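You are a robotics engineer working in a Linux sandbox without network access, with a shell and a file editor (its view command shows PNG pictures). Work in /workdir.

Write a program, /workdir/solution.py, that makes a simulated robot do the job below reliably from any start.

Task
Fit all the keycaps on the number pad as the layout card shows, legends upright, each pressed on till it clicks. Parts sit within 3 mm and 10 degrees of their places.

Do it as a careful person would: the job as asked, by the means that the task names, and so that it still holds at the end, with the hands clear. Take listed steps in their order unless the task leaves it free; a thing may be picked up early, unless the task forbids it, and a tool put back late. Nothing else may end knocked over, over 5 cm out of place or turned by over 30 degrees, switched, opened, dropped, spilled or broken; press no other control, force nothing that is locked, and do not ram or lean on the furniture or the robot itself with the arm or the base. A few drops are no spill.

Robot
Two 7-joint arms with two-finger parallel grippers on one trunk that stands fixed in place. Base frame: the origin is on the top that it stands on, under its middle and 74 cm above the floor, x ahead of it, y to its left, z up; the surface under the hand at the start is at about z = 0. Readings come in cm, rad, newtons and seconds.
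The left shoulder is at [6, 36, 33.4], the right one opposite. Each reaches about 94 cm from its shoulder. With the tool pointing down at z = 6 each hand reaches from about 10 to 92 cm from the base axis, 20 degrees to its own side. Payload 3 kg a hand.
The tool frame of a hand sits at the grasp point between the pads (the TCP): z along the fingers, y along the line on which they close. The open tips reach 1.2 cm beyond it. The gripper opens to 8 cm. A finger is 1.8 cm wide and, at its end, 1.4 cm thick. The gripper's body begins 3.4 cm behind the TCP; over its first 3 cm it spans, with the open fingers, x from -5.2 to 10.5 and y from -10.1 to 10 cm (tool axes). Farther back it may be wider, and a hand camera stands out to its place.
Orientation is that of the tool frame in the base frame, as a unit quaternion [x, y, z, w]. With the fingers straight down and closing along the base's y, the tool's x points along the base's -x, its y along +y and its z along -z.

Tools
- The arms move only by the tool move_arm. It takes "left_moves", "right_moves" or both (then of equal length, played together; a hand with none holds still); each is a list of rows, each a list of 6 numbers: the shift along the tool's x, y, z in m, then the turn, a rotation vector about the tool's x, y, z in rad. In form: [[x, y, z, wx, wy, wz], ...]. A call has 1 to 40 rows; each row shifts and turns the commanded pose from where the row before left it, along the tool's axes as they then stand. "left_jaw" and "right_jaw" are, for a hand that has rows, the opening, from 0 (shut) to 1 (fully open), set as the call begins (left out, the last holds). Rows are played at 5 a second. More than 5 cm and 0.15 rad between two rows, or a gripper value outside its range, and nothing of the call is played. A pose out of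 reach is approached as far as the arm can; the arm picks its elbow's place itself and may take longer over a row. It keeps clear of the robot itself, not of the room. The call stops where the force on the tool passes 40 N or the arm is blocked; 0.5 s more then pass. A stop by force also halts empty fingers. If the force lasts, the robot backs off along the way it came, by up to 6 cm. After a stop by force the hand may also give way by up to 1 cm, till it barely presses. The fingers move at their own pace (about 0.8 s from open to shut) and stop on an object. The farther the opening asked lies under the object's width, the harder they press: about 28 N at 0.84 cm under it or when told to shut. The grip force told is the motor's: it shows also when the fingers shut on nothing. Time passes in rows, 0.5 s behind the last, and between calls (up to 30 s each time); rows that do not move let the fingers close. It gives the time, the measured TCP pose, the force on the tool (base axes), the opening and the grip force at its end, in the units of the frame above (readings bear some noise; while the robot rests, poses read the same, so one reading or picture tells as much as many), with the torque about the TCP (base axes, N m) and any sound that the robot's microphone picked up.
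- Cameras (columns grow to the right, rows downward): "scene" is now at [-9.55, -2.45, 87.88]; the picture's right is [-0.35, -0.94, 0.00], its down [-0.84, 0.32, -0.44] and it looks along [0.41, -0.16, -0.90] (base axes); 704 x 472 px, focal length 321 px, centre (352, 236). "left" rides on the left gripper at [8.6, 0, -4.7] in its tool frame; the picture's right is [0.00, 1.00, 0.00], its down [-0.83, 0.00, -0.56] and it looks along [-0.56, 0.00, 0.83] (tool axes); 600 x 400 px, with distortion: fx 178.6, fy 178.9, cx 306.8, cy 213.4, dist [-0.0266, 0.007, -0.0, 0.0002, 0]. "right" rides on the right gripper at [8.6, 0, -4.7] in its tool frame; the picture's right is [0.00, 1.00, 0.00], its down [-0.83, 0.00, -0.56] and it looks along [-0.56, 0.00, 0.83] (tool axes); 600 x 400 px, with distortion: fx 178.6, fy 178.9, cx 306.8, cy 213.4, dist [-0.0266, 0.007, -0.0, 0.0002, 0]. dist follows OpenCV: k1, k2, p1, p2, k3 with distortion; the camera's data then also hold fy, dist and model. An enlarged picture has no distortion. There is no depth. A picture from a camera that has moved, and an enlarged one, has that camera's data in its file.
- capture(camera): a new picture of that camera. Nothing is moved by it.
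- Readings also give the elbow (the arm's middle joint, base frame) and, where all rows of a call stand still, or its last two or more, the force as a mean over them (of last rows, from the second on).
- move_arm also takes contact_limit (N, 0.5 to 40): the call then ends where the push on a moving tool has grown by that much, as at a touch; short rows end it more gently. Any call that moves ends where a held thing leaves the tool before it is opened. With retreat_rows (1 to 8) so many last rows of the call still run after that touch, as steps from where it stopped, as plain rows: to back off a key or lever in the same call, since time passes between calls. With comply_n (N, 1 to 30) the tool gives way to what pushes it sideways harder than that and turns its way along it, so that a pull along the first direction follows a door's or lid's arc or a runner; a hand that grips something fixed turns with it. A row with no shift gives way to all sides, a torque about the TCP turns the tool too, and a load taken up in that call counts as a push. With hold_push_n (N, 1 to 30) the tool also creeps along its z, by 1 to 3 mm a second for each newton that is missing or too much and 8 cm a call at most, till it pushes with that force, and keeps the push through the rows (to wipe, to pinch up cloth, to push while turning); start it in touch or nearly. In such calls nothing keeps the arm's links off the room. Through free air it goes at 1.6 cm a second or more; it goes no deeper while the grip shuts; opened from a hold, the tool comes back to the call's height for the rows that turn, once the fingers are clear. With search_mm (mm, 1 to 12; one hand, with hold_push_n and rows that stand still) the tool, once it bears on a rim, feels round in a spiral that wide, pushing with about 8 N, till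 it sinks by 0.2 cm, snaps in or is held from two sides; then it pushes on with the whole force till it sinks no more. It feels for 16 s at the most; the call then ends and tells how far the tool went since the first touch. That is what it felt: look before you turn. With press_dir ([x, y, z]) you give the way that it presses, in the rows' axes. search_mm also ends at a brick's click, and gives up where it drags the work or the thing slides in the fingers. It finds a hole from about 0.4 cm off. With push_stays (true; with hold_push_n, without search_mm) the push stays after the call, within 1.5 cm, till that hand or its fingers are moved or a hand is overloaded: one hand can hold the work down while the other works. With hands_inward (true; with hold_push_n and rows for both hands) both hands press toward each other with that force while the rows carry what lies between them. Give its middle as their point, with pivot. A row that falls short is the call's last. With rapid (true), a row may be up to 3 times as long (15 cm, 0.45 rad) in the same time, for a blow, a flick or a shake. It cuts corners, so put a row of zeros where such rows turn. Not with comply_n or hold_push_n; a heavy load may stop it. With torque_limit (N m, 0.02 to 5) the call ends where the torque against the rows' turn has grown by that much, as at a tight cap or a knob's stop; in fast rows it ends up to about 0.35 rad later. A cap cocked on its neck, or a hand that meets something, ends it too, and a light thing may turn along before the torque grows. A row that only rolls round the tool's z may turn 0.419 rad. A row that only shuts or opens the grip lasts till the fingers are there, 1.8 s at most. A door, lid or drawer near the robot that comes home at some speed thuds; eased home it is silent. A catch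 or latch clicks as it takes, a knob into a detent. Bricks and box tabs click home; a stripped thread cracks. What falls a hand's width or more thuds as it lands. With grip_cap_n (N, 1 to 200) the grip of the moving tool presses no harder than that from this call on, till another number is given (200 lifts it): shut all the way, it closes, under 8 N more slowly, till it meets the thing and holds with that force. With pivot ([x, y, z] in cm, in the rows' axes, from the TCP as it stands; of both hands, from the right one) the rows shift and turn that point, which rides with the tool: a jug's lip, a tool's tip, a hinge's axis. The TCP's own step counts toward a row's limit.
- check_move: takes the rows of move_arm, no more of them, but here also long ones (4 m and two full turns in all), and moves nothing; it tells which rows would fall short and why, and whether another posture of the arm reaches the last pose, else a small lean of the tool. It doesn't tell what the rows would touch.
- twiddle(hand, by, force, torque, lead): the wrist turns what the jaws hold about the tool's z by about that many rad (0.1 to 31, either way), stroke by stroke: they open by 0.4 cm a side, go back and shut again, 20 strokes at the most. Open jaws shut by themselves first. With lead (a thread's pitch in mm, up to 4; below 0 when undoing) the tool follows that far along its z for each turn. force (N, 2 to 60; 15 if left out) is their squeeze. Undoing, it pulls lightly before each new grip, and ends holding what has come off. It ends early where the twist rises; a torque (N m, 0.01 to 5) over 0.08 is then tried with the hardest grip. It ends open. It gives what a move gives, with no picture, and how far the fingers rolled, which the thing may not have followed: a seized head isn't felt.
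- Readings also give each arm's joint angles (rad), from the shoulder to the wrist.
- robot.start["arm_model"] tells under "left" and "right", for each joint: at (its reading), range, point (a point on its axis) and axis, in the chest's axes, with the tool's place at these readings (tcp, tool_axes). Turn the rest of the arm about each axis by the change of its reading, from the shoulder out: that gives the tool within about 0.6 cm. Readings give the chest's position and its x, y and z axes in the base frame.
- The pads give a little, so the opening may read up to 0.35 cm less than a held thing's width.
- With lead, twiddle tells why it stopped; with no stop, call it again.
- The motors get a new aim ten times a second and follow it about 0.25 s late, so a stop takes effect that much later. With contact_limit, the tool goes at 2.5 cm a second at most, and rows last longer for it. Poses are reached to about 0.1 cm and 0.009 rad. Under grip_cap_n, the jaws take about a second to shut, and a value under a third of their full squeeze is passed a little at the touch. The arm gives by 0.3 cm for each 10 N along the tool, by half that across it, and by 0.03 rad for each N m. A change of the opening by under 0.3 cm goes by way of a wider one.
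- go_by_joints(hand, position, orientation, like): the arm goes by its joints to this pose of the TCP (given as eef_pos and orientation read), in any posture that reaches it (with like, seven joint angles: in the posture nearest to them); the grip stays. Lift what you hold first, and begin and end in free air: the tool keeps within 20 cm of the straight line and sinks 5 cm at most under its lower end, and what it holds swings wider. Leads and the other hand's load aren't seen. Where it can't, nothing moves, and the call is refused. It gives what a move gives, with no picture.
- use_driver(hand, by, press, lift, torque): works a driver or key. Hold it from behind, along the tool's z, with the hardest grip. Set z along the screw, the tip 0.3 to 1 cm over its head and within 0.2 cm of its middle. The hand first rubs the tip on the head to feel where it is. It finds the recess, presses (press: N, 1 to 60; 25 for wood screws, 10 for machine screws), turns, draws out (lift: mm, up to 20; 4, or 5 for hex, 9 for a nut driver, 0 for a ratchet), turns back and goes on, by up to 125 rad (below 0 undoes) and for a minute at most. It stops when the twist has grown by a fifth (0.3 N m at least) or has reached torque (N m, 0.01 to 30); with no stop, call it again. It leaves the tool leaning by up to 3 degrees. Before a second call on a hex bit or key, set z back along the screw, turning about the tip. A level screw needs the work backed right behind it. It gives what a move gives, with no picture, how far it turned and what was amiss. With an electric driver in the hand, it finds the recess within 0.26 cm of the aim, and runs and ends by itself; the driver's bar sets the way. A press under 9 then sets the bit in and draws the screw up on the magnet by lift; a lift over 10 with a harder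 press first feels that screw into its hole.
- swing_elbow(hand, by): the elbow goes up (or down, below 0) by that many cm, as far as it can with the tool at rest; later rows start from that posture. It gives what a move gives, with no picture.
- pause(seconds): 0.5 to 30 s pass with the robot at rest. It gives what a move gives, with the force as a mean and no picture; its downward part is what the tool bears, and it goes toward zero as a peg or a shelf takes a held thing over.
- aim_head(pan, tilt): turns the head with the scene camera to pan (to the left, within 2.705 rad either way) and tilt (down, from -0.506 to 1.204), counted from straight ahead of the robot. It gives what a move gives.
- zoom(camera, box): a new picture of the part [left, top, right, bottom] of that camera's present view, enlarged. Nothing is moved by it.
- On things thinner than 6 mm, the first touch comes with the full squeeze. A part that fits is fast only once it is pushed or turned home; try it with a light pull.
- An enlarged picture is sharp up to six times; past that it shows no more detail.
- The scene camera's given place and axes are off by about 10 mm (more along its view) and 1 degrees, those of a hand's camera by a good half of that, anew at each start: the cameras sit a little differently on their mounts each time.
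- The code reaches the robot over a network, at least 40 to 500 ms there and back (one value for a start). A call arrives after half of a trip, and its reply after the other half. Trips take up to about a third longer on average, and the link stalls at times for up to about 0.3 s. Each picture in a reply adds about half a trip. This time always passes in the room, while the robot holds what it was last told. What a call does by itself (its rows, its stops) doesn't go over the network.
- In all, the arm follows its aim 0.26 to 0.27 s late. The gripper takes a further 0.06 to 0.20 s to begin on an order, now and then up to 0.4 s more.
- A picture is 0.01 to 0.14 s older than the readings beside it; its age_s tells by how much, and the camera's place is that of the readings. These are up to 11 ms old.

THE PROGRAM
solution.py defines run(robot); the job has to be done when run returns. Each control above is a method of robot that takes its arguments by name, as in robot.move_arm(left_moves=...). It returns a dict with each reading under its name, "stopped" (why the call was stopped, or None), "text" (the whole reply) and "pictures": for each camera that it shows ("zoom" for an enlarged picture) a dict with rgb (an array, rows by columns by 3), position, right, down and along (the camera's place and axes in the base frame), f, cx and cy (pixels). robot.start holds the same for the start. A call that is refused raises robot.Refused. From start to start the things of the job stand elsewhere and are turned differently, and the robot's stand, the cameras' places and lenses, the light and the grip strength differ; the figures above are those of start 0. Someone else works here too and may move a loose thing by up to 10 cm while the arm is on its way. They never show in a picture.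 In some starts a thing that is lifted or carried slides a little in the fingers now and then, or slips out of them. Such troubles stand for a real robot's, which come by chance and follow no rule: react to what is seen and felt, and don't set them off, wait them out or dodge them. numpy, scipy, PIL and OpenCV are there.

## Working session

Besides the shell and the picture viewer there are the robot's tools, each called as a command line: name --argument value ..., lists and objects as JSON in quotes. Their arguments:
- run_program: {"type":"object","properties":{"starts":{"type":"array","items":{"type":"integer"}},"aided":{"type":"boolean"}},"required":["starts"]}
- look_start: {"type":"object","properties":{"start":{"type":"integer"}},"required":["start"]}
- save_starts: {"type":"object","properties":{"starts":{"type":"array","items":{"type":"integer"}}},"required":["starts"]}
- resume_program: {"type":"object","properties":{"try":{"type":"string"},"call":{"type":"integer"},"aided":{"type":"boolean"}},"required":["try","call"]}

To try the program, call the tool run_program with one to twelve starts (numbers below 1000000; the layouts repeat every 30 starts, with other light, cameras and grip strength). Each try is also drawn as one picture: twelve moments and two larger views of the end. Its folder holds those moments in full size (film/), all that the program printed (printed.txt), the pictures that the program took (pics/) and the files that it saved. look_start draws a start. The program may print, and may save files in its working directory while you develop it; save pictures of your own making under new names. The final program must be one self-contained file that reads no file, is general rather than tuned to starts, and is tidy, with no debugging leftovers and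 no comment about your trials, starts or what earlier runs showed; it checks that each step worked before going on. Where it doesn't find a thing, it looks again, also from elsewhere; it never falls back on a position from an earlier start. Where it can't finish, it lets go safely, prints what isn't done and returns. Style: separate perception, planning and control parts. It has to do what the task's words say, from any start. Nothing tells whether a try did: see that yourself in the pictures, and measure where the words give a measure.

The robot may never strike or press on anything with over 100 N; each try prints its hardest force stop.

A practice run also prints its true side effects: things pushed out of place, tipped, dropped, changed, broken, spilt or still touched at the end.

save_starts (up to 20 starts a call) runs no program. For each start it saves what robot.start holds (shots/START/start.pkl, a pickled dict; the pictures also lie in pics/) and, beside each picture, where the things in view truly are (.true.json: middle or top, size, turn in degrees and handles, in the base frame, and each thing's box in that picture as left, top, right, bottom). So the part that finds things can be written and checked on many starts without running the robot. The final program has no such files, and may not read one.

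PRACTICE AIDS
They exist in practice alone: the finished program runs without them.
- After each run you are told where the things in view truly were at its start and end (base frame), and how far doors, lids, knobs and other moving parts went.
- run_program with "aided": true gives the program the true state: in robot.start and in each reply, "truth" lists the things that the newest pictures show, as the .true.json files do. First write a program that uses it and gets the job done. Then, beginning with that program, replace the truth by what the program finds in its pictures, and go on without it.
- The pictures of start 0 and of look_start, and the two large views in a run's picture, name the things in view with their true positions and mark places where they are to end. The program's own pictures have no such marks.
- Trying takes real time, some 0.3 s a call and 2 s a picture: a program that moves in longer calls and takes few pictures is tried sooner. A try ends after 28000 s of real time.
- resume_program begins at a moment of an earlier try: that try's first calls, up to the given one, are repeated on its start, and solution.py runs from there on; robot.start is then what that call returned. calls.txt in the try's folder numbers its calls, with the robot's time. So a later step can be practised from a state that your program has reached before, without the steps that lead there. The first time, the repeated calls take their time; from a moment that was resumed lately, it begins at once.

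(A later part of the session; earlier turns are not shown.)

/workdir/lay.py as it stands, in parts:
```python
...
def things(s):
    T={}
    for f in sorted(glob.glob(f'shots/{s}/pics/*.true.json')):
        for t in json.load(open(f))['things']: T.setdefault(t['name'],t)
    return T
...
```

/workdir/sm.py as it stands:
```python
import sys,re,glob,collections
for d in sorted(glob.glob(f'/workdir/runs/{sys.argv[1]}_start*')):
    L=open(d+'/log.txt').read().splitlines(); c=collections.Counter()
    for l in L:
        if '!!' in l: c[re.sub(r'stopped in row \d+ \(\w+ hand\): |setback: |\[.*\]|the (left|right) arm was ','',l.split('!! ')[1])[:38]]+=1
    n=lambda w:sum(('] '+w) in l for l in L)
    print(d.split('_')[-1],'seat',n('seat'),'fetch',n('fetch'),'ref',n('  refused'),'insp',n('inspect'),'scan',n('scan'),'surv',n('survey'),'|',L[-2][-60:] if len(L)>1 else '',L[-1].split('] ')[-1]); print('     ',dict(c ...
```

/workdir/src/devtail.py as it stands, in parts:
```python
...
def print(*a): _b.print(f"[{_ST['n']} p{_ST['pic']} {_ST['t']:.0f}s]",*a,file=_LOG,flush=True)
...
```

run_program --starts '[3015,3016,3018,3019,3022,3023,3025,3026,3028,3029,3041,3042]' --aided true

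```text
start 3015: the program ran to its end; ended at 1037 s after 643 calls; force stops 0; side effects: none; picture: runs/041_start3015/film.png
truly, at the start (base frame, cm): number pad middle [27.8, 3.5, 1.1], turned -90.0 degrees; num lock keycap middle [41.6, 16.7, 0.6], turned 143.0 degrees; slash keycap middle [41.7, 8.0, 0.6], turned 117.0 degrees; star keycap middle [18.9, -1.2, 0.6], turned 50.0 degrees; minus keycap middle [18.5, -5.3, 0.6], turned 87.0 degrees; seven keycap middle [35.6, -18.8, 1.0], turned -173.0 degrees; eight keycap middle [42.1, -29.7, 0.6], turned -170.0 degrees; nine keycap middle [24.3, 13.6, 1.0], turned -135.0 degrees; plus keycap middle [14.9, -19.7, 0.6], turned -18.0 degrees; four keycap middle [30.2, -24.9, 0.6], turned 141.0 degrees; five keycap middle [14.3, -3.2, 0.6], turned -43.0 degrees; six keycap middle [38.5, 3.8, 0.6], turned 76.0 degrees; one keycap middle [32.2, 20.7, 1.0], turned 74.0 degrees; two keycap middle [16.9, 8.7, 0.6], turned -55.0 degrees; three keycap middle [19.1, 21.9, 0.6], turned 45.0 degrees; enter keycap middle [11.8, 2.9, 0.6], turned -16.0 degrees
truly, at the end (base frame, cm): number pad middle [27.8, 3.5, 1.1], turned -90.0 degrees; num lock keycap middle [31.2, 6.3, 2.8], turned -90.0 degrees; slash keycap middle [31.2, 4.4, 2.8], turned -90.0 degrees; star keycap middle [31.2, 2.5, 2.8], turned -89.0 degrees; minus keycap middle [31.2, 0.6, 2.8], turned -90.0 degrees; seven keycap middle [29.3, 6.3, 2.8], turned -90.0 degrees; eight keycap middle [29.3, 4.4, 2.8], turned -90.0 degrees; nine keycap middle [29.3, 2.5, 2.8], turned -88.0 degrees; plus keycap middle [28.4, 0.6, 2.8], turned -91.0 degrees; four keycap middle [27.4, 6.3, 2.8], turned -90.0 degrees; five keycap middle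 [27.4, 4.4, 2.8], turned -89.0 degrees; six keycap middle [27.4, 2.5, 2.8], turned -89.0 degrees; one keycap middle [25.5, 6.3, 2.8], turned -89.0 degrees; two keycap middle [25.5, 4.4, 2.8], turned -90.0 degrees; three keycap middle [25.5, 2.5, 2.8], turned -91.0 degrees; enter keycap middle [24.6, 0.6, 2.8], turned -91.0 degrees
0 events; [643 p98 1037s] All the caps are fitted.
[643 p98 1037s] real 998

start 3016: the program ran to its end; ended at 1050 s after 691 calls; force stops 0; side effects: none; picture: runs/041_start3016/film.png
truly, at the start (base frame, cm): number pad middle [30.9, 4.9, 1.1], turned -91.0 degrees; num lock keycap middle [16.1, -10.1, 0.6], turned -124.0 degrees; slash keycap middle [41.6, -0.9, 0.6], turned -82.0 degrees; star keycap middle [17.2, 13.7, 0.6], turned 37.0 degrees; minus keycap middle [26.4, -27.8, 0.6], turned -37.0 degrees; seven keycap middle [34.6, -18.4, 1.0], turned -173.0 degrees; eight keycap middle [45.7, -22.5, 0.6], turned -111.0 degrees; nine keycap middle [40.6, 21.3, 0.6], turned 154.0 degrees; plus keycap middle [8.3, -15.9, 0.6], turned 86.0 degrees; four keycap middle [41.1, 4.7, 0.6], turned -178.0 degrees; five keycap middle [7.1, 20.4, 0.6], turned 3.0 degrees; six keycap middle [16.7, 7.6, 0.6], turned 131.0 degrees; one keycap middle [21.3, 1.0, 0.6], turned -179.0 degrees; two keycap middle [42.5, -29.0, 0.6], turned 67.0 degrees; three keycap middle [23.9, 19.0, 1.0], turned 63.0 degrees; enter keycap middle [8.9, 6.3, 0.6], turned -48.0 degrees
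truly, at the end (base frame, cm): number pad middle [30.9, 4.9, 1.1], turned -91.0 degrees; num lock keycap middle [34.4, 7.7, 2.8], turned -94.0 degrees; slash keycap middle [34.4, 5.8, 2.8], turned -90.0 degrees; star keycap middle [34.3, 3.9, 2.8], turned -90.0 degrees; minus keycap middle [34.3, 2.0, 2.8], turned -91.0 degrees; seven keycap middle [32.5, 7.7, 2.8], turned -90.0 degrees; eight keycap middle [32.4, 5.8, 2.8], turned -92.0 degrees; nine keycap middle [32.4, 3.9, 2.8], turned -91.0 degrees; plus keycap middle [31.5, 2.0, 2.8], turned -90.0 degrees; four keycap middle [30.6, 7.8, 2.8], turned -90.0 degrees; five keycap middle [30.5, 5.9, 2.8], turned -91.0 degrees; six keycap middle [30.5, 3.9, 2.8], turned -91.0 degrees; one keycap middle [28.7, 7.8, 2.8], turned -91.0 degrees; two keycap middle [28.6, 5.9, 2.8], turned -91.0 degrees; three keycap middle [28.6, 4.0, 2.8], turned -91.0 degrees; enter keycap middle [27.7, 2.1, 2.8], turned -93.0 degrees
1 events; [691 p96 1050s] All the caps are fitted.
[691 p96 1050s] real 1015

start 3018: the program ran to its end; ended at 1060 s after 703 calls; force stops 0; side effects: none; picture: runs/041_start3018/film.png
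truly, at the start (base frame, cm): number pad middle [21.1, 3.3, 1.1], turned -5.0 degrees; num lock keycap middle [12.6, 11.9, 0.6], turned 120.0 degrees; slash keycap middle [44.4, -8.2, 0.6], turned 82.0 degrees; star keycap middle [29.1, -20.9, 1.0], turned -129.0 degrees; minus keycap middle [37.8, -26.8, 0.6], turned 173.0 degrees; seven keycap middle [34.6, -18.4, 1.0], turned -173.0 degrees; eight keycap middle [37.5, 1.7, 0.6], turned -105.0 degrees; nine keycap middle [34.7, 30.7, 0.6], turned -78.0 degrees; plus keycap middle [15.1, -13.7, 0.6], turned -48.0 degrees; four keycap middle [43.6, -19.1, 0.6], turned -106.0 degrees; five keycap middle [40.9, 12.5, 0.6], turned 48.0 degrees; six keycap middle [30.3, 31.2, 0.6], turned 73.0 degrees; one keycap middle [16.4, 21.7, 0.6], turned -152.0 degrees; two keycap middle [19.8, -25.9, 0.6], turned 86.0 degrees; three keycap middle [33.2, 5.3, 0.6], turned 55.0 degrees; enter keycap middle [23.8, 21.7, 1.0], turned 94.0 degrees
truly, at the end (base frame, cm): number pad middle [21.1, 3.3, 1.1], turned -5.0 degrees; num lock keycap middle [18.5, 6.9, 2.8], turned -3.0 degrees; slash keycap middle [20.4, 6.8, 2.8], turned -6.0 degrees; star keycap middle [22.3, 6.6, 2.8], turned -5.0 degrees; minus keycap middle [24.2, 6.5, 2.8], turned -3.0 degrees; seven keycap middle [18.4, 5.0, 2.8], turned -4.0 degrees; eight keycap middle [20.3, 4.9, 2.8], turned -5.0 degrees; nine keycap middle [22.2, 4.7, 2.8], turned -3.0 degrees; plus keycap middle [24.0, 3.6, 2.8], turned -3.0 degrees; four keycap middle [18.2, 3.1, 2.8], turned -4.0 degrees; five keycap middle [20.1, 3.0, 2.8], turned -5.0 degrees; six keycap middle [22.0, 2.8, 2.8], turned -2.0 degrees; one keycap middle [18.1, 1.2, 2.8], turned -5.0 degrees; two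 keycap middle [20.0, 1.1, 2.8], turned -4.0 degrees; three keycap middle [21.8, 0.9, 2.8], turned -5.0 degrees; enter keycap middle [23.7, -0.2, 2.8], turned -5.0 degrees
5 events; [703 p104 1060s] All the caps are fitted.
[703 p104 1060s] real 1064

start 3019: the program ran to its end; ended at 1080 s after 718 calls; force stops 0; side effects: none; picture: runs/041_start3019/film.png
truly, at the start (base frame, cm): number pad middle [20.1, -7.3, 1.1], turned -106.0 degrees; num lock keycap middle [14.6, 3.7, 0.6], turned -150.0 degrees; slash keycap middle [40.8, 16.0, 0.6], turned -17.0 degrees; star keycap middle [35.1, -5.6, 0.6], turned 60.0 degrees; minus keycap middle [38.6, -10.0, 0.6], turned -81.0 degrees; seven keycap middle [34.6, -28.4, 1.0], turned -173.0 degrees; eight keycap middle [45.0, -28.6, 0.6], turned 109.0 degrees; plus keycap middle [28.9, -23.2, 1.0], turned -20.0 degrees; four keycap middle [42.3, -22.9, 0.6], turned -177.0 degrees; six keycap middle [10.0, 22.4, 0.6], turned -84.0 degrees; one keycap middle [22.3, 15.2, 1.0], turned 111.0 degrees; two keycap middle [13.9, -17.8, 0.6], turned -44.0 degrees; three keycap middle [20.3, 23.5, 0.6], turned 108.0 degrees; enter keycap middle [40.4, -4.9, 0.6], turned -164.0 degrees; zero keycap middle [24.5, -23.4, 1.0], turned -87.0 degrees; dot keycap middle [29.8, -6.0, 0.6], turned 51.0 degrees
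truly, at the end (base frame, cm): number pad middle [20.1, -7.4, 1.1], turned -106.0 degrees; num lock keycap middle [24.2, -5.5, 2.8], turned -106.0 degrees; slash keycap middle [23.6, -7.4, 2.8], turned -105.0 degrees; star keycap middle [23.1, -9.2, 2.8], turned -107.0 degrees; minus keycap middle [22.6, -11.0, 2.8], turned -107.0 degrees; seven keycap middle [22.3, -5.0, 2.8], turned -105.0 degrees; eight keycap middle [21.8, -6.9, 2.8], turned -107.0 degrees; nine keycap middle [21.3, -8.7, 2.8], turned -104.0 degrees; plus keycap middle [19.8, -10.3, 2.8], turned -106.0 degrees; four keycap middle [20.5, -4.5, 2.8], turned -104.0 degrees; five keycap middle [20.0, -6.3, 2.8], turned -106.0 degrees; six keycap middle [19.5, -8.2, 2.8], turned -106.0 degrees; one keycap middle [18.7, -4.0, 2.8], turned -105.0 degrees; two keycap middle [18.2, -5.8, 2.8], turned -106.0 degrees; three keycap middle [17.6, -7.6, 2.8], turned -105.0 degrees; enter keycap middle [16.2, -9.2, 2.8], turned -106.0 degrees
truly, parts that move: stem slides from 0 (shut) to 4 (open) mm: -0 at the start, -0 to 2.6 on the way, -0 at the end
2 events; [718 p108 1080s] All the caps are fitted.
[718 p108 1080s] real 1111

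start 3022: the program ran to its end; ended at 992 s after 653 calls; force stops 0; side effects: none; picture: runs/041_start3022/film.png
truly, at the start (base frame, cm): number pad middle [22.8, -1.5, 1.1], turned -90.0 degrees; num lock keycap middle [5.5, 11.6, 0.6], turned 156.0 degrees; slash keycap middle [10.4, 16.1, 0.6], turned -59.0 degrees; star keycap middle [10.2, -19.7, 0.6], turned -65.0 degrees; minus keycap middle [37.0, -12.9, 0.6], turned 5.0 degrees; seven keycap middle [29.6, -23.4, 1.0], turned -173.0 degrees; eight keycap middle [9.1, -13.7, 0.6], turned -111.0 degrees; nine keycap middle [19.7, 10.7, 1.0], turned 31.0 degrees; plus keycap middle [33.8, -6.0, 0.6], turned 19.0 degrees; four keycap middle [13.0, -12.8, 0.6], turned -86.0 degrees; five keycap middle [35.0, 21.7, 0.6], turned 177.0 degrees; six keycap middle [23.8, 10.8, 1.0], turned -12.0 degrees; one keycap middle [36.6, 5.2, 0.6], turned 44.0 degrees; two keycap middle [13.3, -2.1, 0.6], turned 169.0 degrees; three keycap middle [27.7, 9.4, 1.0], turned -174.0 degrees; enter keycap middle [37.0, 16.1, 0.6], turned 163.0 degrees
truly, at the end (base frame, cm): number pad middle [22.8, -1.6, 1.1], turned -89.0 degrees; num lock keycap middle [26.2, 1.3, 2.8], turned -90.0 degrees; slash keycap middle [26.2, -0.6, 2.8], turned -89.0 degrees; star keycap middle [26.2, -2.5, 2.8], turned -89.0 degrees; minus keycap middle [26.2, -4.4, 2.8], turned -89.0 degrees; seven keycap middle [24.2, 1.3, 2.8], turned -90.0 degrees; eight keycap middle [24.3, -0.6, 2.8], turned -89.0 degrees; nine keycap middle [24.3, -2.5, 2.8], turned -90.0 degrees; plus keycap middle [23.4, -4.4, 2.8], turned -89.0 degrees; four keycap middle [22.3, 1.3, 2.8], turned -92.0 degrees; five keycap middle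 [22.4, -0.6, 2.8], turned -89.0 degrees; six keycap middle [22.4, -2.5, 2.8], turned -89.0 degrees; one keycap middle [20.4, 1.3, 2.8], turned -88.0 degrees; two keycap middle [20.5, -0.6, 2.8], turned -92.0 degrees; three keycap middle [20.5, -2.5, 2.8], turned -92.0 degrees; enter keycap middle [19.6, -4.5, 2.8], turned -91.0 degrees
0 events; [653 p93 992s] All the caps are fitted.
[653 p93 992s] real 971

start 3023: the program ran to its end; ended at 1709 s after 850 calls; force stops 0; side effects: none; picture: runs/041_start3023/film.png
truly, at the start (base frame, cm): number pad middle [27.8, 13.5, 1.1], turned -90.0 degrees; num lock keycap middle [44.7, 30.1, 0.6], turned 151.0 degrees; star keycap middle [7.2, 7.2, 0.6], turned -76.0 degrees; minus keycap middle [16.0, -15.5, 0.6], turned -16.0 degrees; seven keycap middle [35.1, -9.6, 1.0], turned -172.0 degrees; eight keycap middle [38.1, -15.4, 0.6], turned 91.0 degrees; plus keycap middle [25.9, 1.0, 1.0], turned -104.0 degrees; five keycap middle [42.6, 18.6, 0.6], turned -97.0 degrees; one keycap middle [42.1, 25.8, 0.6], turned 73.0 degrees; two keycap middle [19.7, 3.9, 0.6], turned -13.0 degrees; three keycap middle [42.0, 37.4, 0.6], turned -92.0 degrees; enter keycap middle [40.9, 13.3, 0.6], turned 63.0 degrees; zero keycap middle [25.0, -4.8, 1.0], turned -86.0 degrees; layout card middle [57.8, 20.0, 13.3], turned -89.0 degrees; knurled knob middle [44.2, 49.0, 1.2], turned -90.0 degrees; thumb nut middle [39.0, 47.0, 1.0], turned -15.0 degrees
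truly, at the end (base frame, cm): number pad middle [27.8, 13.5, 1.1], turned -91.0 degrees; num lock keycap middle [31.2, 16.3, 2.8], turned -89.0 degrees; slash keycap middle [31.2, 14.4, 2.8], turned -91.0 degrees; star keycap middle [31.2, 12.5, 2.8], turned -91.0 degrees; minus keycap middle [31.2, 10.6, 2.8], turned -91.0 degrees; seven keycap middle [29.3, 16.3, 2.8], turned -91.0 degrees; eight keycap middle [29.3, 14.4, 2.8], turned -91.0 degrees; nine keycap middle [29.3, 12.5, 2.8], turned -91.0 degrees; plus keycap middle [28.3, 10.6, 2.8], turned -91.0 degrees; four keycap middle [27.4, 16.3, 2.8], turned -93.0 degrees; five keycap middle [27.4, 14.4, 2.8], turned -93.0 degrees; six keycap middle [27.4, 12.5, 2.8], turned -90.0 degrees; one keycap middle [25.5, 16.3, 2.8], turned -91.0 degrees; two keycap middle [25.5, 14.4, 2.8], turned -91.0 degrees; three keycap middle [25.5, 12.5, 2.8], turned -94.0 degrees; enter keycap middle [24.5, 10.6, 2.8], turned -93.0 degrees
truly, parts that move: stem slides from 0 (shut) to 4 (open) mm: -0 at the start, -0 to 2.1 on the way, -0 at the end; red mailer left inner wall turns from 90 (shut) to 0 (open) degrees: -0 at the start, -0 to -0 on the way, -0 at the end; red mailer left wall top turns from 90 (shut) to 0 (open) degrees: -0 at the start, -0 to -0 on the way, -0 at the end
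5 events; [850 p116 1709s] All the caps are fitted.
[850 p116 1709s] real 1468

start 3025: the program ran to its end; ended at 5514 s after 3399 calls; force stops 0; side effects: none; picture: runs/041_start3025/film.png
truly, at the start (base frame, cm): number pad middle [15.5, -1.9, 1.1], turned -90.0 degrees; num lock keycap middle [26.7, 12.6, 1.0], turned 171.0 degrees; slash keycap middle [37.0, 21.3, 1.0], turned -139.0 degrees; star keycap middle [30.6, -0.7, 0.6], turned -120.0 degrees; minus keycap middle [46.3, -28.0, 0.6], turned -158.0 degrees; seven keycap middle [33.8, -25.2, 1.0], turned -176.0 degrees; eight keycap middle [35.6, -6.2, 0.6], turned 95.0 degrees; nine keycap middle [34.6, 16.5, 1.0], turned 34.0 degrees; plus keycap middle [6.7, -22.1, 0.6], turned 108.0 degrees; four keycap middle [24.5, -32.3, 0.6], turned -100.0 degrees; five keycap middle [12.7, -15.3, 0.6], turned 98.0 degrees; six keycap middle [14.9, 11.3, 0.6], turned 48.0 degrees; one keycap middle [22.0, 27.5, 0.6], turned 176.0 degrees; two keycap middle [30.8, -14.7, 1.0], turned 171.0 degrees; three keycap middle [25.0, 1.0, 0.6], turned -137.0 degrees; enter keycap middle [10.5, 19.5, 0.6], turned -151.0 degrees
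truly, at the end (base frame, cm): number pad middle [15.5, -1.9, 1.1], turned -90.0 degrees; num lock keycap middle [18.9, 1.0, 2.8], turned -92.0 degrees; slash keycap middle [18.9, -0.9, 2.8], turned -90.0 degrees; star keycap middle [18.9, -2.8, 2.8], turned -92.0 degrees; minus keycap middle [18.9, -4.7, 2.8], turned -92.0 degrees; seven keycap middle [17.0, 1.0, 2.8], turned -90.0 degrees; eight keycap middle [17.0, -0.9, 2.8], turned -89.0 degrees; nine keycap middle [17.0, -2.8, 2.8], turned -93.0 degrees; plus keycap middle [16.1, -4.7, 2.8], turned -93.0 degrees; four keycap middle [29.9, -1.0, 0.6], turned 60.0 degrees; five keycap middle [27.1, -5.8, 0.6], turned 149.0 degrees; six keycap middle [30.9, 3.0, 0.6], turned 30.0 degrees; one keycap middle [16.1, 16.1, 0.6], turned -179.0 degrees; two keycap middle [15.2, -17.9, 0.6], turned -57.0 degrees; three keycap middle [26.1, 1.9, 0.6], turned -179.0 degrees; enter keycap middle [12.3, -4.7, 2.8], turned -90.0 degrees
.pop(0)[1])
    ~~~~~~~~~~~~^^^^^^^^^^^^^^^^^^^^^^
  File "solution.py", line 1942, in f
    r=o(*a,**k)
  File "solution.py", line 1542, in inspect
    views = [arm.look(point, reach + 2)]
             ~~~~~~~~^^^^^^^^^^^^^^^^^^
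  File "solution.py", line 1355, in look
    picture = self.robot.zoom(camera=self.side, box=box)['pictures']['zoom']
              ~~~~~~~~~~~~~~~^^^^^^^^^^^^^^^^^^^^^^^^^^^
  File "solution.py", line 1923, in f
    if _time.time()-_T0>4500: raise TimeoutError('dev time cap')
                              ^^^^^^^^^^^^^^^^^^^^^^^^^^^^^^^^^^
TimeoutError: dev time cap

1 events; 
[3399 p388 5514s] real 4501

start 3026: the program ran to its end; ended at 4343 s after 2844 calls; force stops 0; side effects: none; picture: runs/041_start3026/film.png
truly, at the start (base frame, cm): number pad middle [17.1, 4.5, 1.1], turned 77.0 degrees; num lock keycap middle [39.8, 0.4, 0.6], turned 77.0 degrees; slash keycap middle [29.3, 18.8, 1.0], turned -119.0 degrees; star keycap middle [33.4, -12.1, 1.0], turned -113.0 degrees; minus keycap middle [26.1, -28.9, 0.6], turned -92.0 degrees; seven keycap middle [34.1, -19.0, 1.0], turned -173.0 degrees; eight keycap middle [28.2, -1.8, 0.6], turned -157.0 degrees; nine keycap middle [31.1, 8.4, 0.6], turned 35.0 degrees; plus keycap middle [8.5, -7.0, 0.6], turned -78.0 degrees; four keycap middle [32.9, 4.5, 0.6], turned 3.0 degrees; five keycap middle [17.5, 25.6, 0.6], turned 94.0 degrees; six keycap middle [20.7, 37.9, 0.6], turned 148.0 degrees; one keycap middle [25.8, 24.3, 1.0], turned 155.0 degrees; two keycap middle [44.5, 0.7, 0.6], turned -101.0 degrees; three keycap middle [42.4, 5.5, 0.6], turned -23.0 degrees; enter keycap middle [52.1, 26.6, 0.6], turned -169.0 degrees
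truly, at the end (base frame, cm): number pad middle [17.2, 4.6, 1.1], turned 78.0 degrees; num lock keycap middle [28.0, 2.0, 0.6], turned 61.0 degrees; slash keycap middle [13.7, 4.4, 2.8], turned 76.0 degrees; star keycap middle [14.0, 6.2, 2.8], turned 79.0 degrees; minus keycap middle [14.4, 8.1, 2.8], turned 78.0 degrees; seven keycap middle [33.9, 1.0, 0.6], turned -120.0 degrees; eight keycap middle [15.5, 4.0, 2.8], turned 79.0 degrees; nine keycap middle [15.9, 5.8, 2.8], turned 78.0 degrees; plus keycap middle [17.2, 7.5, 2.8], turned 78.0 degrees; four keycap middle [17.0, 1.7, 2.8], turned 79.0 degrees; five keycap middle [17.4, 3.6, 2.8], turned 79.0 degrees; six keycap middle [17.8, 5.4, 2.8], turned 81.0 degrees; one keycap middle [18.9, 1.3, 2.8], turned 80.0 degrees; two keycap middle [19.2, 3.2, 2.8], turned 80.0 degrees; three keycap middle [19.6, 5.0, 2.8], turned 78.0 degrees; enter keycap middle [21.0, 6.7, 2.8], turned 78.0 degrees
7 events; [2844 p370 4343s] Not done: the caps in row 1, column 1; row 2, column 1
[2844 p370 4343s] real 3761

start 3028: the program ran to its end; ended at 5539 s after 3221 calls; force stops 0; side effects: np two is still touched; picture: runs/041_start3028/film.png
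truly, at the start (base frame, cm): number pad middle [15.6, 3.1, 1.1], turned -77.0 degrees; num lock keycap middle [36.8, 23.7, 1.0], turned -3.0 degrees; slash keycap middle [32.1, 31.7, 0.6], turned 163.0 degrees; star keycap middle [17.0, -13.5, 0.6], turned -138.0 degrees; minus keycap middle [31.2, 2.0, 0.6], turned 167.0 degrees; seven keycap middle [34.6, -18.4, 1.0], turned -173.0 degrees; eight keycap middle [32.6, -28.8, 0.6], turned 15.0 degrees; nine keycap middle [19.4, 28.1, 0.6], turned -115.0 degrees; plus keycap middle [27.0, -21.0, 1.0], turned -86.0 degrees; four keycap middle [28.5, -26.2, 0.6], turned 1.0 degrees; six keycap middle [42.7, 25.7, 0.6], turned -64.0 degrees; one keycap middle [12.2, 22.8, 0.6], turned 101.0 degrees; two keycap middle [29.4, -13.1, 1.0], turned -120.0 degrees; three keycap middle [36.5, 6.1, 0.6], turned 114.0 degrees; enter keycap middle [23.8, 26.1, 1.0], turned 163.0 degrees; zero keycap middle [24.5, -13.4, 1.0], turned -87.0 degrees
truly, at the end (base frame, cm): number pad middle [15.6, 3.1, 1.1], turned -77.0 degrees; num lock keycap middle [18.3, 6.7, 2.8], turned -77.0 degrees; slash keycap middle [18.7, 4.8, 2.8], turned -78.0 degrees; star keycap middle [19.1, 3.0, 2.8], turned -77.0 degrees; minus keycap middle [19.6, 1.1, 2.8], turned -75.0 degrees; seven keycap middle [16.4, 6.2, 2.8], turned -80.0 degrees; eight keycap middle [16.9, 4.4, 2.8], turned -76.0 degrees; nine keycap middle [17.3, 2.5, 2.8], turned -77.0 degrees; plus keycap middle [16.8, 0.5, 2.8], turned -79.0 degrees; four keycap middle [14.9, -7.0, 0.6], turned 0.0 degrees; six keycap middle [37.1, 5.9, 0.6], turned 1.0 degrees; one keycap middle [15.3, -12.9, 0.6], turned 60.0 degrees; two keycap middle [24.8, 5.0, 5.6], turned -149.0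 degrees; three keycap middle [35.0, 0.9, 0.6], turned -60.0 degrees; enter keycap middle [28.1, -11.0, 1.0], turned 180.0 degrees; zero keycap middle [30.0, 6.0, 0.6], turned -90.0 degrees
.put_down(arm)
    ~~~~~~~~~~~~~^^^^^
  File "solution.py", line 1659, in put_down
    arm.travel([raised(pose, 1.0)], 1.0)
    ~~~~~~~~~~^^^^^^^^^^^^^^^^^^^^^^^^^^
  File "solution.py", line 1289, in travel
    stopped = self.move(poses, step, still=1, **options)
  File "solution.py", line 1271, in move
    reply = self.robot.move_arm(**{self.side + '_moves': [row for row, _, _ in batch]}, **options)
  File "solution.py", line 1923, in f
    if _time.time()-_T0>4500: raise TimeoutError('dev time cap')
                              ^^^^^^^^^^^^^^^^^^^^^^^^^^^^^^^^^^
TimeoutError: dev time cap

11 events; 
[3221 p389 5538s] real 4500

start 3029: the program ran to its end; ended at 1177 s after 690 calls; force stops 0; side effects: none; picture: runs/041_start3029/film.png
truly, at the start (base frame, cm): number pad middle [27.8, 3.5, 1.1], turned -90.0 degrees; num lock keycap middle [37.3, 0.4, 0.6], turned -119.0 degrees; slash keycap middle [41.7, 25.1, 0.6], turned -13.0 degrees; star keycap middle [43.3, -16.0, 0.6], turned -36.0 degrees; minus keycap middle [21.4, -28.1, 0.6], turned 148.0 degrees; seven keycap middle [34.6, -18.4, 1.0], turned -173.0 degrees; eight keycap middle [14.4, 10.5, 0.6], turned 166.0 degrees; nine keycap middle [29.3, 33.0, 0.6], turned 59.0 degrees; plus keycap middle [46.4, -27.2, 0.6], turned -105.0 degrees; four keycap middle [37.2, -12.4, 1.0], turned -31.0 degrees; five keycap middle [28.0, 13.4, 1.0], turned 166.0 degrees; six keycap middle [40.8, 7.8, 0.6], turned -156.0 degrees; one keycap middle [9.2, 14.4, 0.6], turned -81.0 degrees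; two keycap middle [26.8, -25.8, 0.6], turned 0.0 degrees; three keycap middle [28.9, 21.2, 1.0], turned -62.0 degrees; enter keycap middle [23.0, 17.9, 1.0], turned -89.0 degrees
truly, at the end (base frame, cm): number pad middle [27.8, 3.5, 1.1], turned -90.0 degrees; num lock keycap middle [31.2, 6.4, 2.8], turned -91.0 degrees; slash keycap middle [31.2, 4.5, 2.8], turned -90.0 degrees; star keycap middle [31.2, 2.6, 2.8], turned -90.0 degrees; minus keycap middle [31.2, 0.7, 2.8], turned -90.0 degrees; seven keycap middle [29.3, 6.4, 2.8], turned -90.0 degrees; eight keycap middle [29.3, 4.5, 2.8], turned -88.0 degrees; nine keycap middle [29.3, 2.6, 2.8], turned -90.0 degrees; plus keycap middle [28.4, 0.7, 2.8], turned -92.0 degrees; four keycap middle [27.4, 6.4, 2.8], turned -90.0 degrees; five keycap middle [27.4, 4.5, 2.8], turned -90.0 degrees; six keycap middle [27.4, 2.6, 2.8], turned -93.0 degrees; one keycap middle [25.5, 6.4, 2.8], turned -90.0 degrees; two keycap middle [25.5, 4.5, 2.8], turned -89.0 degrees; three keycap middle [25.5, 2.6, 2.8], turned -89.0 degrees; enter keycap middle [24.5, 0.7, 2.8], turned -89.0 degrees
0 events; [690 p99 1177s] All the caps are fitted.
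[690 p99 1177s] real 1099

start 3041: the program ran to its end; ended at 1293 s after 741 calls; force stops 0; side effects: none; picture: runs/041_start3041/film.png
truly, at the start (base frame, cm): number pad middle [27.8, 8.5, 1.1], turned -90.0 degrees; num lock keycap middle [40.6, 31.2, 0.6], turned -3.0 degrees; slash keycap middle [14.2, 14.2, 0.6], turned 76.0 degrees; star keycap middle [42.3, -4.3, 0.6], turned -6.0 degrees; minus keycap middle [26.5, -24.3, 0.6], turned 106.0 degrees; seven keycap middle [34.6, -13.4, 1.0], turned -173.0 degrees; eight keycap middle [12.4, 7.1, 0.6], turned -39.0 degrees; nine keycap middle [47.2, 31.1, 0.6], turned 14.0 degrees; plus keycap middle [41.3, 3.8, 0.6], turned -58.0 degrees; four keycap middle [30.1, -14.1, 1.0], turned 20.0 degrees; five keycap middle [32.1, 19.8, 1.0], turned 24.0 degrees; six keycap middle [21.1, 35.6, 0.6], turned 12.0 degrees; one keycap middle [16.8, 7.2, 0.6], turned -19.0 degrees; two keycap middle [36.4, 11.7, 0.6], turned 68.0 degrees; three keycap middle [21.5, 41.2, 0.6], turned 155.0 degrees; enter keycap middle [26.7, 31.7, 1.0], turned -48.0 degrees
truly, at the end (base frame, cm): number pad middle [27.8, 8.5, 1.1], turned -90.0 degrees; num lock keycap middle [31.2, 11.4, 2.8], turned -90.0 degrees; slash keycap middle [31.2, 9.5, 2.8], turned -91.0 degrees; star keycap middle [31.2, 7.5, 2.8], turned -90.0 degrees; minus keycap middle [31.2, 5.6, 2.8], turned -91.0 degrees; seven keycap middle [29.3, 11.4, 2.8], turned -89.0 degrees; eight keycap middle [29.3, 9.5, 2.8], turned -92.0 degrees; nine keycap middle [29.3, 7.5, 2.8], turned -89.0 degrees; plus keycap middle [28.4, 5.6, 2.8], turned -90.0 degrees; four keycap middle [27.4, 11.4, 2.8], turned -92.0 degrees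; five keycap middle [27.4, 9.4, 2.8], turned -92.0 degrees; six keycap middle [27.4, 7.5, 2.8], turned -90.0 degrees; one keycap middle [25.5, 11.4, 2.8], turned -90.0 degrees; two keycap middle [25.5, 9.4, 2.8], turned -91.0 degrees; three keycap middle [25.5, 7.5, 2.8], turned -89.0 degrees; enter keycap middle [24.5, 5.6, 2.8], turned -91.0 degrees
1 events; [741 p101 1293s] All the caps are fitted.
[741 p101 1293s] real 1212

start 3042: the program ran to its end; ended at 1039 s after 648 calls; force stops 0; side effects: none; picture: runs/041_start3042/film.png
truly, at the start (base frame, cm): number pad middle [27.8, -6.5, 1.1], turned -90.0 degrees; slash keycap middle [42.3, 15.2, 0.6], turned -7.0 degrees; minus keycap middle [16.8, -0.6, 0.6], turned 95.0 degrees; nine keycap middle [44.7, -1.8, 0.6], turned 83.0 degrees; plus keycap middle [42.1, -10.4, 0.6], turned 169.0 degrees; four keycap middle [25.1, -38.5, 0.6], turned -121.0 degrees; five keycap middle [9.7, 11.9, 0.6], turned 102.0 degrees; one keycap middle [43.1, 7.7, 0.6], turned -104.0 degrees; two keycap middle [40.0, -3.7, 0.6], turned -33.0 degrees; three keycap middle [29.7, 15.8, 1.0], turned 122.0 degrees; enter keycap middle [13.6, 22.4, 0.6], turned -94.0 degrees; zero keycap middle [24.5, -23.4, 1.0], turned -87.0 degrees; dot keycap middle [41.6, 19.4, 0.6], turned -92.0 degrees; layout card middle [59.3, -7.6, 13.3], turned -86.0 degrees; knurled knob middle [44.2, 29.0, 1.2], turned -90.0 degrees; thumb nut middle [39.0, 27.0, 1.0], turned -15.0 degrees
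truly, at the end (base frame, cm): number pad middle [27.9, -6.5, 1.1], turned -90.0 degrees; num lock keycap middle [31.3, -3.6, 2.8], turned -90.0 degrees; slash keycap middle [31.3, -5.5, 2.8], turned -90.0 degrees; star keycap middle [31.3, -7.4, 2.8], turned -91.0 degrees; minus keycap middle [31.3, -9.3, 2.8], turned -90.0 degrees; seven keycap middle [29.4, -3.6, 2.8], turned -90.0 degrees; eight keycap middle [29.4, -5.5, 2.8], turned -90.0 degrees; nine keycap middle [29.4, -7.4, 2.8], turned -91.0 degrees; plus keycap middle [28.4, -9.3, 2.8], turned -90.0 degrees; four keycap middle [27.4, -3.6, 2.8], turned -89.0 degrees; five keycap middle [27.5, -5.5, 2.8], turned -88.0 degrees; six keycap middle [27.5, -7.4, 2.8], turned -90.0 degrees; one keycap middle [25.5, -3.6, 2.8], turned -90.0 degrees; two keycap middle [25.6, -5.5, 2.8], turned -89.0 degrees; three keycap middle [25.6, -7.4, 2.8], turned -90.0 degrees; enter keycap middle [24.6, -9.3, 2.8], turned -89.0 degrees
0 events; [648 p94 1039s] All the caps are fitted.
[648 p94 1039s] real 979
```

```bash
cd /workdir; python3 sm.py 041; python3 - <<'EOF'
import lay
for s in range(30):
    T=lay.things(s); p=T['number pad']; print(s,p['centre'],p['yaw'],end=' | ')
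EOF
grep -v "lower\|track\|held\|sight\|shows\|release" runs/041_start3026/log.txt | head -150 | cut -c1-170
```

```text
start3015 seat 17 fetch 5 ref 0 insp 12 scan 0 surv 1 | [643 p98 1037s] All the caps are fitted. real 998
      {}
start3016 seat 19 fetch 4 ref 1 insp 9 scan 1 surv 1 | [691 p96 1050s] All the caps are fitted. real 1015
      {'the cap is not where it was seen': 1}
start3018 seat 19 fetch 6 ref 0 insp 13 scan 2 surv 1 | [703 p104 1060s] All the caps are fitted. real 1064
      {'STOP the held thing left the tool; the': 2, 'the held thing left the tool; the comm': 2, 'the cap is not where it was seen': 1}
start3019 seat 18 fetch 6 ref 0 insp 14 scan 2 surv 1 | [718 p108 1080s] All the caps are fitted. real 1111
      {'STOP the held thing left the tool; the': 1, 'the held thing left the tool; the comm': 1}
start3022 seat 19 fetch 4 ref 2 insp 8 scan 0 surv 1 | [653 p93 992s] All the caps are fitted. real 971
      {}
start3023 seat 20 fetch 11 ref 0 insp 20 scan 1 surv 1 | [850 p116 1709s] All the caps are fitted. real 1468
      {'the cap is not where it was seen': 1, 'STOP the held thing left the tool; the': 2, 'the held thing left the tool; the comm': 2}
start3025 seat 10 fetch 147 ref 0 insp 166 scan 1 surv 2 |  real 4501
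      {'the fingers did not close on the cap a': 1}
start3026 seat 18 fetch 106 ref 2 insp 123 scan 5 surv 4 | 343s] Not done: the caps in row 1, column 1; row 2, column 1 real 3761
      {'the fingers did not close on the cap a': 1, 'STOP the held thing left the tool; the': 2, 'the held thing left the tool; the comm': 2, 'the cap is not where it was seen': 2}
start3028 seat 9 fetch 140 ref 0 insp 157 scan 10 surv 3 |  real 4500
      {'the cap is not where it was seen': 11}
start3029 seat 17 fetch 6 ref 0 insp 12 scan 0 surv 1 | [690 p99 1177s] All the caps are fitted. real 1099
      {}
start3041 seat 20 fetch 6 ref 2 insp 12 scan 1 surv 1 | [741 p101 1293s] All the caps are fitted. real 1212
      {'the cap is not where it was seen': 1}
start3042 seat 17 fetch 4 ref 0 insp 8 scan 1 surv 1 | [648 p94 1039s] All the caps are fitted. real 979
      {}
0 [18.2, -5.4, 1.1] 97.0 | 1 [27.8, 3.5, 1.1] -90.0 | 2 [27.8, 3.5, 1.1] -90.0 | 3 [27.8, -6.5, 1.1] -90.0 | 4 [27.8, 3.5, 1.1] -90.0 | 5 [37.0, 6.6, 1.1] 87.0 | 6 [27.8, 13.5, 1.1] -90.0 | 7 [23.0, 2.9, 1.1] -95.0 | 8 [27.8, -1.5, 1.1] -90.0 | 9 [27.8, 3.5, 1.1] -90.0 | 10 [27.8, 3.5, 1.1] -90.0 | 11 [27.8, 8.5, 1.1] -90.0 | 12 [27.8, -6.5, 1.1] -90.0 | 13 [27.8, 13.5, 1.1] -90.0 | 14 [27.8, 8.5, 1.1] -90.0 | 15 [27.8, 3.5, 1.1] -90.0 | 16 [30.9, 4.9, 1.1] -91.0 | 17 [27.8, 3.5, 1.1] -90.0 | 18 [21.1, 3.3, 1.1] -5.0 | 19 [20.1, -7.3, 1.1] -106.0 | 20 [27.8, 3.5, 1.1] -90.0 | 21 [27.8, 3.5, 1.1] -90.0 | 22 [22.8, -1.5, 1.1] -90.0 | 23 [27.8, 13.5, 1.1] -90.0 | 24 [27.8, 3.5, 1.1] -90.0 | 25 [15.5, -1.9, 1.1] -90.0 | 26 [17.1, 4.5, 1.1] 77.0 | 27 [27.8, -6.5, 1.1] -90.0 | 28 [15.6, 3.1, 1.1] -77.0 | 29 [27.8, 3.5, 1.1] -90.0 | [25 p15 20s] survey Pad(x=17.199999999999996, y=5.800000000000665, yaw=78) 17 trays 2 boards 2 tents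 [[[53.1, -19.9], [46.8, 21.4]], [[53.2, 36.9], [52.8, 73.5]]] areas [
[25 p15 20s]   enter left
[49 p22 56s] calibrated 7 [-0.756, -0.375, 0.41, -0.003, 0.006, 0.001, 0.0] 0.0097 Pad(x=17.498098760606485, y=4.421481822717362, yaw=76.79542577445858)
[49 p22 56s]   enter right
[78 p29 96s] calibrated 7 [0.392, -0.371, -1.525, 0.002, -0.007, 0.001, 0.0] 0.0156 Pad(x=17.348026418934527, y=4.362774529848484, yaw=77.00292573671982)
[78 p29 96s] seat right nine [30.7, 8.6, 0.8] 35 tilt 0 (0, 15, 1.4, 0.17, [-0.7, 0.0], 0, '')
[103 p32 136s] seat right one [25.7, 24.3, 0.8] 155 tilt 0 (90, 15, 1.4, 0.17, [-0.7, 0.0], 0, '')
[127 p35 175s] seat right four [32.8, 4.5, 0.8] 3 tilt 0 (90, 15, 1.4, 0.17, [-0.7, 0.0], 0, '')
[150 p38 210s] seat right eight [28.2, -1.8, 0.8] -156 tilt 0 (0, 15, 1.4, 0.17, [-0.7, 0.0], 0, '')
[181 p41 253s] seat right star [33.8, -12.1, 0.8] -112 tilt 0 (270, 15, 1.4, 0.17, [-0.7, 0.0], 0, '')
[210 p44 296s] seat right slash [29.3, 18.7, 0.8] -118 tilt 0 (270, 15, 1.4, 0.17, [-0.7, 0.0], 0, '')
[233 p47 336s] seat right zero [24.1, -14.1, 0.8] -86 tilt 0 (90, 15, 3.3, 0.17, [-0.7, 0.0], 0, '')
[242 p48 350s] !! setback: the fingers did not close on the cap as planned
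[243 p48 351s]   enter right
[245 p48 356s] inspect [24.0, -14.2, 1.1] ['zero']
[260 p53 366s]   stray zero 5 1536 inf None
[260 p53 366s]   still missing ['zero']
[260 p53 366s] scan [24.0, -14.2, 0.0] ['zero']
[263 p54 369s]   spots [[32.4, -10.4, 0.7], [17.6, 4.3, 2.3]]
[263 p54 369s] inspect [32.4, -10.4, 0.7] ['zero']
[266 p55 371s]   still missing []
[266 p55 371s] seat right zero [32.4, -10.5, 1.0] -105 tilt 0 (90, 15, 3.3, 0.17, [-0.7, 0.0], 0, '')
[289 p58 410s] seat right three [42.4, 5.5, 0.8] -23 tilt 0 (180, 15, 1.4, 0.17, [-0.7, 0.0], 0, '')
[315 p61 446s] seat right dot [13.8, -7.3, 0.8] -12 tilt 0 (0, 15, 1.4, 0.17, [-0.7, 0.0], 0, '')
[345 p64 492s]   enter left
[353 p64 512s] seat left minus [26.2, -28.8, 0.8] -91 tilt 0 (270, 15, 1.4, 0.17, [-0.7, 0.0], 0, '')
[365 p65 532s]   enter left
[367 p65 536s] inspect [26.2, -28.9, 0.7] ['minus']
[382 p70 554s]   stray minus 5 1536 inf None
[382 p70 554s]   still missing ['minus']
[382 p70 554s] scan [18.9, -6.1, 0.0] ['minus']
[385 p71 559s]   spots [[17.3, -13.0, 0.7], [17.5, 4.4, 2.3]]
[385 p71 559s] inspect [17.3, -13.0, 0.7] ['minus']
[400 p76 573s]   stray minus 5 1536 0.41 ([17.31, -12.78, 0.58], 'tilt', 174, ('err', [0.01, 0.02, -0.02], -88.6, 'tilt', 180))
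[400 p76 573s]   still missing []
[400 p76 573s] fetch left minus [17.3, -12.8, 0.6] 141 tilt 174 (90, -28, 2.01, -0.04, [0.72, 0.0], 0, '')
[416 p76 615s]   enter left
[418 p76 619s] inspect [28.2, 0.9, 1.1] ['minus']
[433 p81 630s]   stray minus 5 1536 0.267 ([28.15, 0.24, 0.72], 'tilt', 102, ('err', [-0.05, 0.04, -0.08], -0.2, 'tilt', 103))
[433 p81 630s]   still missing []
[433 p81 630s] fetch left minus [28.2, 0.2, 0.7] -90 tilt 102 (0, -28, 2.06, -0.1, [0.72, 0.0], 0, '')
[446 p81 668s]   enter left
[448 p81 672s] inspect [28.0, 0.9, 1.3] ['minus']
[451 p82 675s]   still missing []
[451 p82 675s] seat left minus [28.0, 0.5, 0.6] 86 tilt 0 (270, 15, 1.4, 0.17, [-0.7, 0.0], 0, '')
[480 p85 713s] inspect [20.4, 37.8, 0.8] ['six']
[483 p86 717s]   still missing []
[483 p86 717s] fetch left six [20.7, 37.9, 0.6] 148 tilt 0 (255, 36, 2.15, 0.12, [-0.9, 2.48], 0, 'push')
[493 p87 742s]   enter left
[496 p87 749s] inspect [21.6, 37.0, 0.7] ['six']
[499 p88 752s]   still missing []
[499 p88 752s] fetch left six [22.3, 36.7, 0.6] 148 tilt 0 (180, 40, 1.8, -0.1, [-0.75, 0.0], 0, '')
[514 p89 778s]   enter left
[516 p89 782s] inspect [28.1, 1.0, 0.6] ['six']
[519 p90 784s]   still missing []
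[519 p90 784s] seat left six [28.1, 1.0, 0.6] 149 tilt 0 (90, 15, 1.4, 0.17, [-0.7, 0.0], 0, '')
[544 p93 820s] inspect [17.2, 25.5, 0.8] ['five']
[547 p94 824s]   still missing []
[547 p94 824s] fetch left five [17.5, 25.6, 0.6] 94 tilt 0 (180, 47, 1.8, -0.2, [-0.9, 0.0], 0, '')
[562 p95 852s]   enter left
[564 p95 856s] inspect [27.9, 1.0, 0.6] ['five']
[567 p96 858s]   still missing []
[567 p96 858s] seat left five [27.9, 1.0, 0.6] 90 tilt 0 (270, 15, 1.4, 0.17, [-0.7, 0.0], 0, '')
[597 p99 896s] inspect [44.4, 0.8, 0.8] ['two']
[600 p100 900s]   still missing []
[600 p100 900s] fetch left two [44.5, 0.8, 0.6] -101 tilt 0 (105, -14, 2.15, -0.1, [0.71, 0.0], 0, '')
[615 p101 925s]   enter left
[617 p101 930s] inspect [27.9, 0.9, 0.6] ['two']
[620 p102 933s]   still missing []
[620 p102 933s] seat left two [27.9, 0.9, 0.6] -92 tilt 0 (270, 15, 1.4, 0.17, [-0.7, 0.0], 0, '')
[652 p105 978s] inspect [39.7, 0.4, 0.8] ['num lock']
[655 p106 981s]   still missing []
[655 p106 981s] fetch left num lock [39.8, 0.4, 0.6] 77 tilt 0 (270, -14, 1.8, -0.1, [0.71, 0.0], 0, '')
[671 p107 1006s]   enter left
[673 p107 1011s] inspect [27.8, 1.2, 0.8] ['num lock']
[676 p108 1013s]   still missing []
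[676 p108 1013s] fetch left num lock [27.9, 1.2, 0.6] 90 tilt 0 (90, -14, 1.8, -0.1, [0.71, 0.0], 0, '')
[691 p109 1038s]   enter left
[693 p109 1044s] inspect [28.0, 1.0, 0.6] ['num lock']
[696 p110 1047s]   still missing []
[696 p110 1047s] fetch left num lock [27.9, 1.0, 0.6] 91 tilt 0 (180, -14, 1.8, -0.1, [0.71, 0.0], 0, '')
[711 p111 1069s]   enter left
[713 p111 1074s] inspect [28.1, 1.2, 0.6] ['num lock']
[716 p112 1077s]   still missing []
[716 p112 1077s] fetch left num lock [28.0, 1.1, 0.6] 90 tilt 0 (270, -14, 1.8, -0.1, [0.71, 0.0], 0, '')
[731 p113 1100s]   enter left
[733 p113 1105s] inspect [28.1, 1.2, 0.6] ['num lock']
[736 p114 1107s]   still missing []
[736 p114 1107s] fetch left num lock [28.1, 1.2, 0.6] 90 tilt 0 (90, 15, 1.8, -0.1, [-0.71, 0.0], 0, '')
[751 p115 1132s]   enter left
[753 p115 1138s] inspect [28.0, 0.9, 0.5] ['num lock']
[756 p116 1140s]   still missing []
[756 p116 1140s] fetch left num lock [28.0, 0.9, 0.6] 90 tilt 0 (180, 15, 1.8, -0.1, [-0.71, 0.0], 0, '')
[772 p117 1164s]   enter left
[774 p117 1167s] inspect [28.1, 1.0, 0.6] ['num lock']
[777 p118 1170s]   still missing []
[777 p118 1170s] fetch left num lock [28.1, 1.0, 0.6] 90 tilt 0 (270, 15, 1.8, -0.1, [-0.71, 0.0], 0, '')
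[796 p119 1197s]   enter left
[798 p119 1202s] inspect [28.1, 1.0, 0.5] ['num lock']
[801 p120 1204s]   still missing []
[801 p120 1204s] fetch left num lock [28.1, 1.0, 0.6] 90 tilt 0 (90, 28, 1.8, -0.1, [-0.72, 0.0], 0, '')
[816 p121 1231s]   enter left
[818 p121 1236s] inspect [28.0, 1.0, 0.7] ['num lock']
[822 p122 1240s]   still missing []
[822 p122 1240s] fetch left num lock [28.0, 1.0, 0.6] 90 tilt 0 (180, 28, 1.8, -0.1, [-0.72, 0.0], 0, '')
[838 p123 1264s]   enter left
[840 p123 1268s] inspect [28.0, 1.1, 0.5] ['num lock']
[843 p124 1271s]   still missing []
[843 p124 1271s] fetch left num lock [28.0, 1.0, 0.6] 90 tilt 0 (270, 28, 1.8, -0.1, [-0.72, 0.0], 0, '')
[860 p125 1297s]   enter left
[862 p125 1301s] inspect [28.2, 1.2, 0.6] ['num lock']
[865 p126 1304s]   still missing []
[865 p126 1304s] fetch left num lock [28.1, 1.2, 0.6] 90 tilt 0 (270, 40, 1.8, -0.1, [-0.75, 0.0], 0, '')
[881 p127 1329s]   enter left
[883 p127 1333s] inspect [28.0, 1.1, 0.6] ['num lock']
[886 p128 1336s]   still missing []
[886 p128 1336s] fetch left num lock [28.0, 1.1, 0.6] 90 tilt 0 (180, 40, 1.8, -0.1, [-0.75, 0.0], 0, '')
[903 p129 1361s]   enter left
[905 p129 1365s] inspect [28.1, 1.0, 0.6] ['num lock']
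[908 p130 1367s]   still missing []
[908 p130 1367s] inspect [34.3, -19.0, 0.8] ['seven']
[911 p131 1370s]   still missing []
[911 p131 1370s] fetch left seven [34.0, -19.0, 1.0] -173 tilt 0 (0, -14, 1.8, -0.1, [0.71, 0.0], 0, '')
[914 p132 1378s] !! setback: the cap is not where it was seen
[915 p132 1380s]   enter left
[917 p132 1386s] scan [34.0, -19.0, 0.4] ['seven']
[920 p133 1388s]   spots [[34.1, -18.9, 0.7], [50.3, 4.1, 0.7], [49.5, 7.2, 0.7]]
[920 p133 1388s] inspect [34.1, -18.9, 0.7] ['seven']
[923 p134 1390s]   still missing []
[923 p134 1390s] fetch left seven [34.0, -19.0, 1.0] -173 tilt 0 (90, -14, 1.8, -0.1, [0.71, 0.0], 0, '')
[926 p135 1396s] !! setback: the cap is not where it was seen
[927 p135 1397s]   enter left
[929 p135 1401s] scan [34.0, -19.0, 0.4] ['seven']
[932 p136 1404s]   spots [[34.1, -18.9, 0.7], [51.5, -9.5, 0.7]]
[932 p136 1404s] inspect [34.1, -18.9, 0.7] ['seven']
[935 p137 1405s]   still missing []
[935 p137 1405s] fetch left seven [34.0, -19.0, 1.0] -173 tilt 0 (0, 15, 1.8, -0.1, [-0.71, 0.0], 0, '')
[950 p138 1434s]   enter left
[952 p138 1440s] inspect [33.8, 1.0, 0.6] ['seven']
[955 p139 1443s]   still missing []
[955 p139 1443s] fetch left seven [33.8, 1.0, 0.6] -180 tilt 0 (0, -14, 1.8, -0.1, [0.71, 0.0], 0, '')
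[970 p140 1470s]   enter left
[972 p140 1476s] inspect [33.8, 0.9, 0.6] ['seven']
[975 p141 1478s]   still missing []
[975 p141 1478s] fetch left seven [33.8, 0.9, 0.6] -120 tilt 0 (0, -14, 1.8, -0.1, [0.71, 0.0], 0, '')
[990 p142 1501s]   enter left
[992 p142 1506s] inspect [34.2, 1.0, 0.7] ['seven']
[995 p143 1509s]   still missing []
[995 p143 1509s] fetch left seven [34.1, 0.9, 0.6] -120 tilt 0 (90, -14, 1.8, -0.1, [0.71, 0.0], 0, '')
[1009 p144 1531s]   enter left
```

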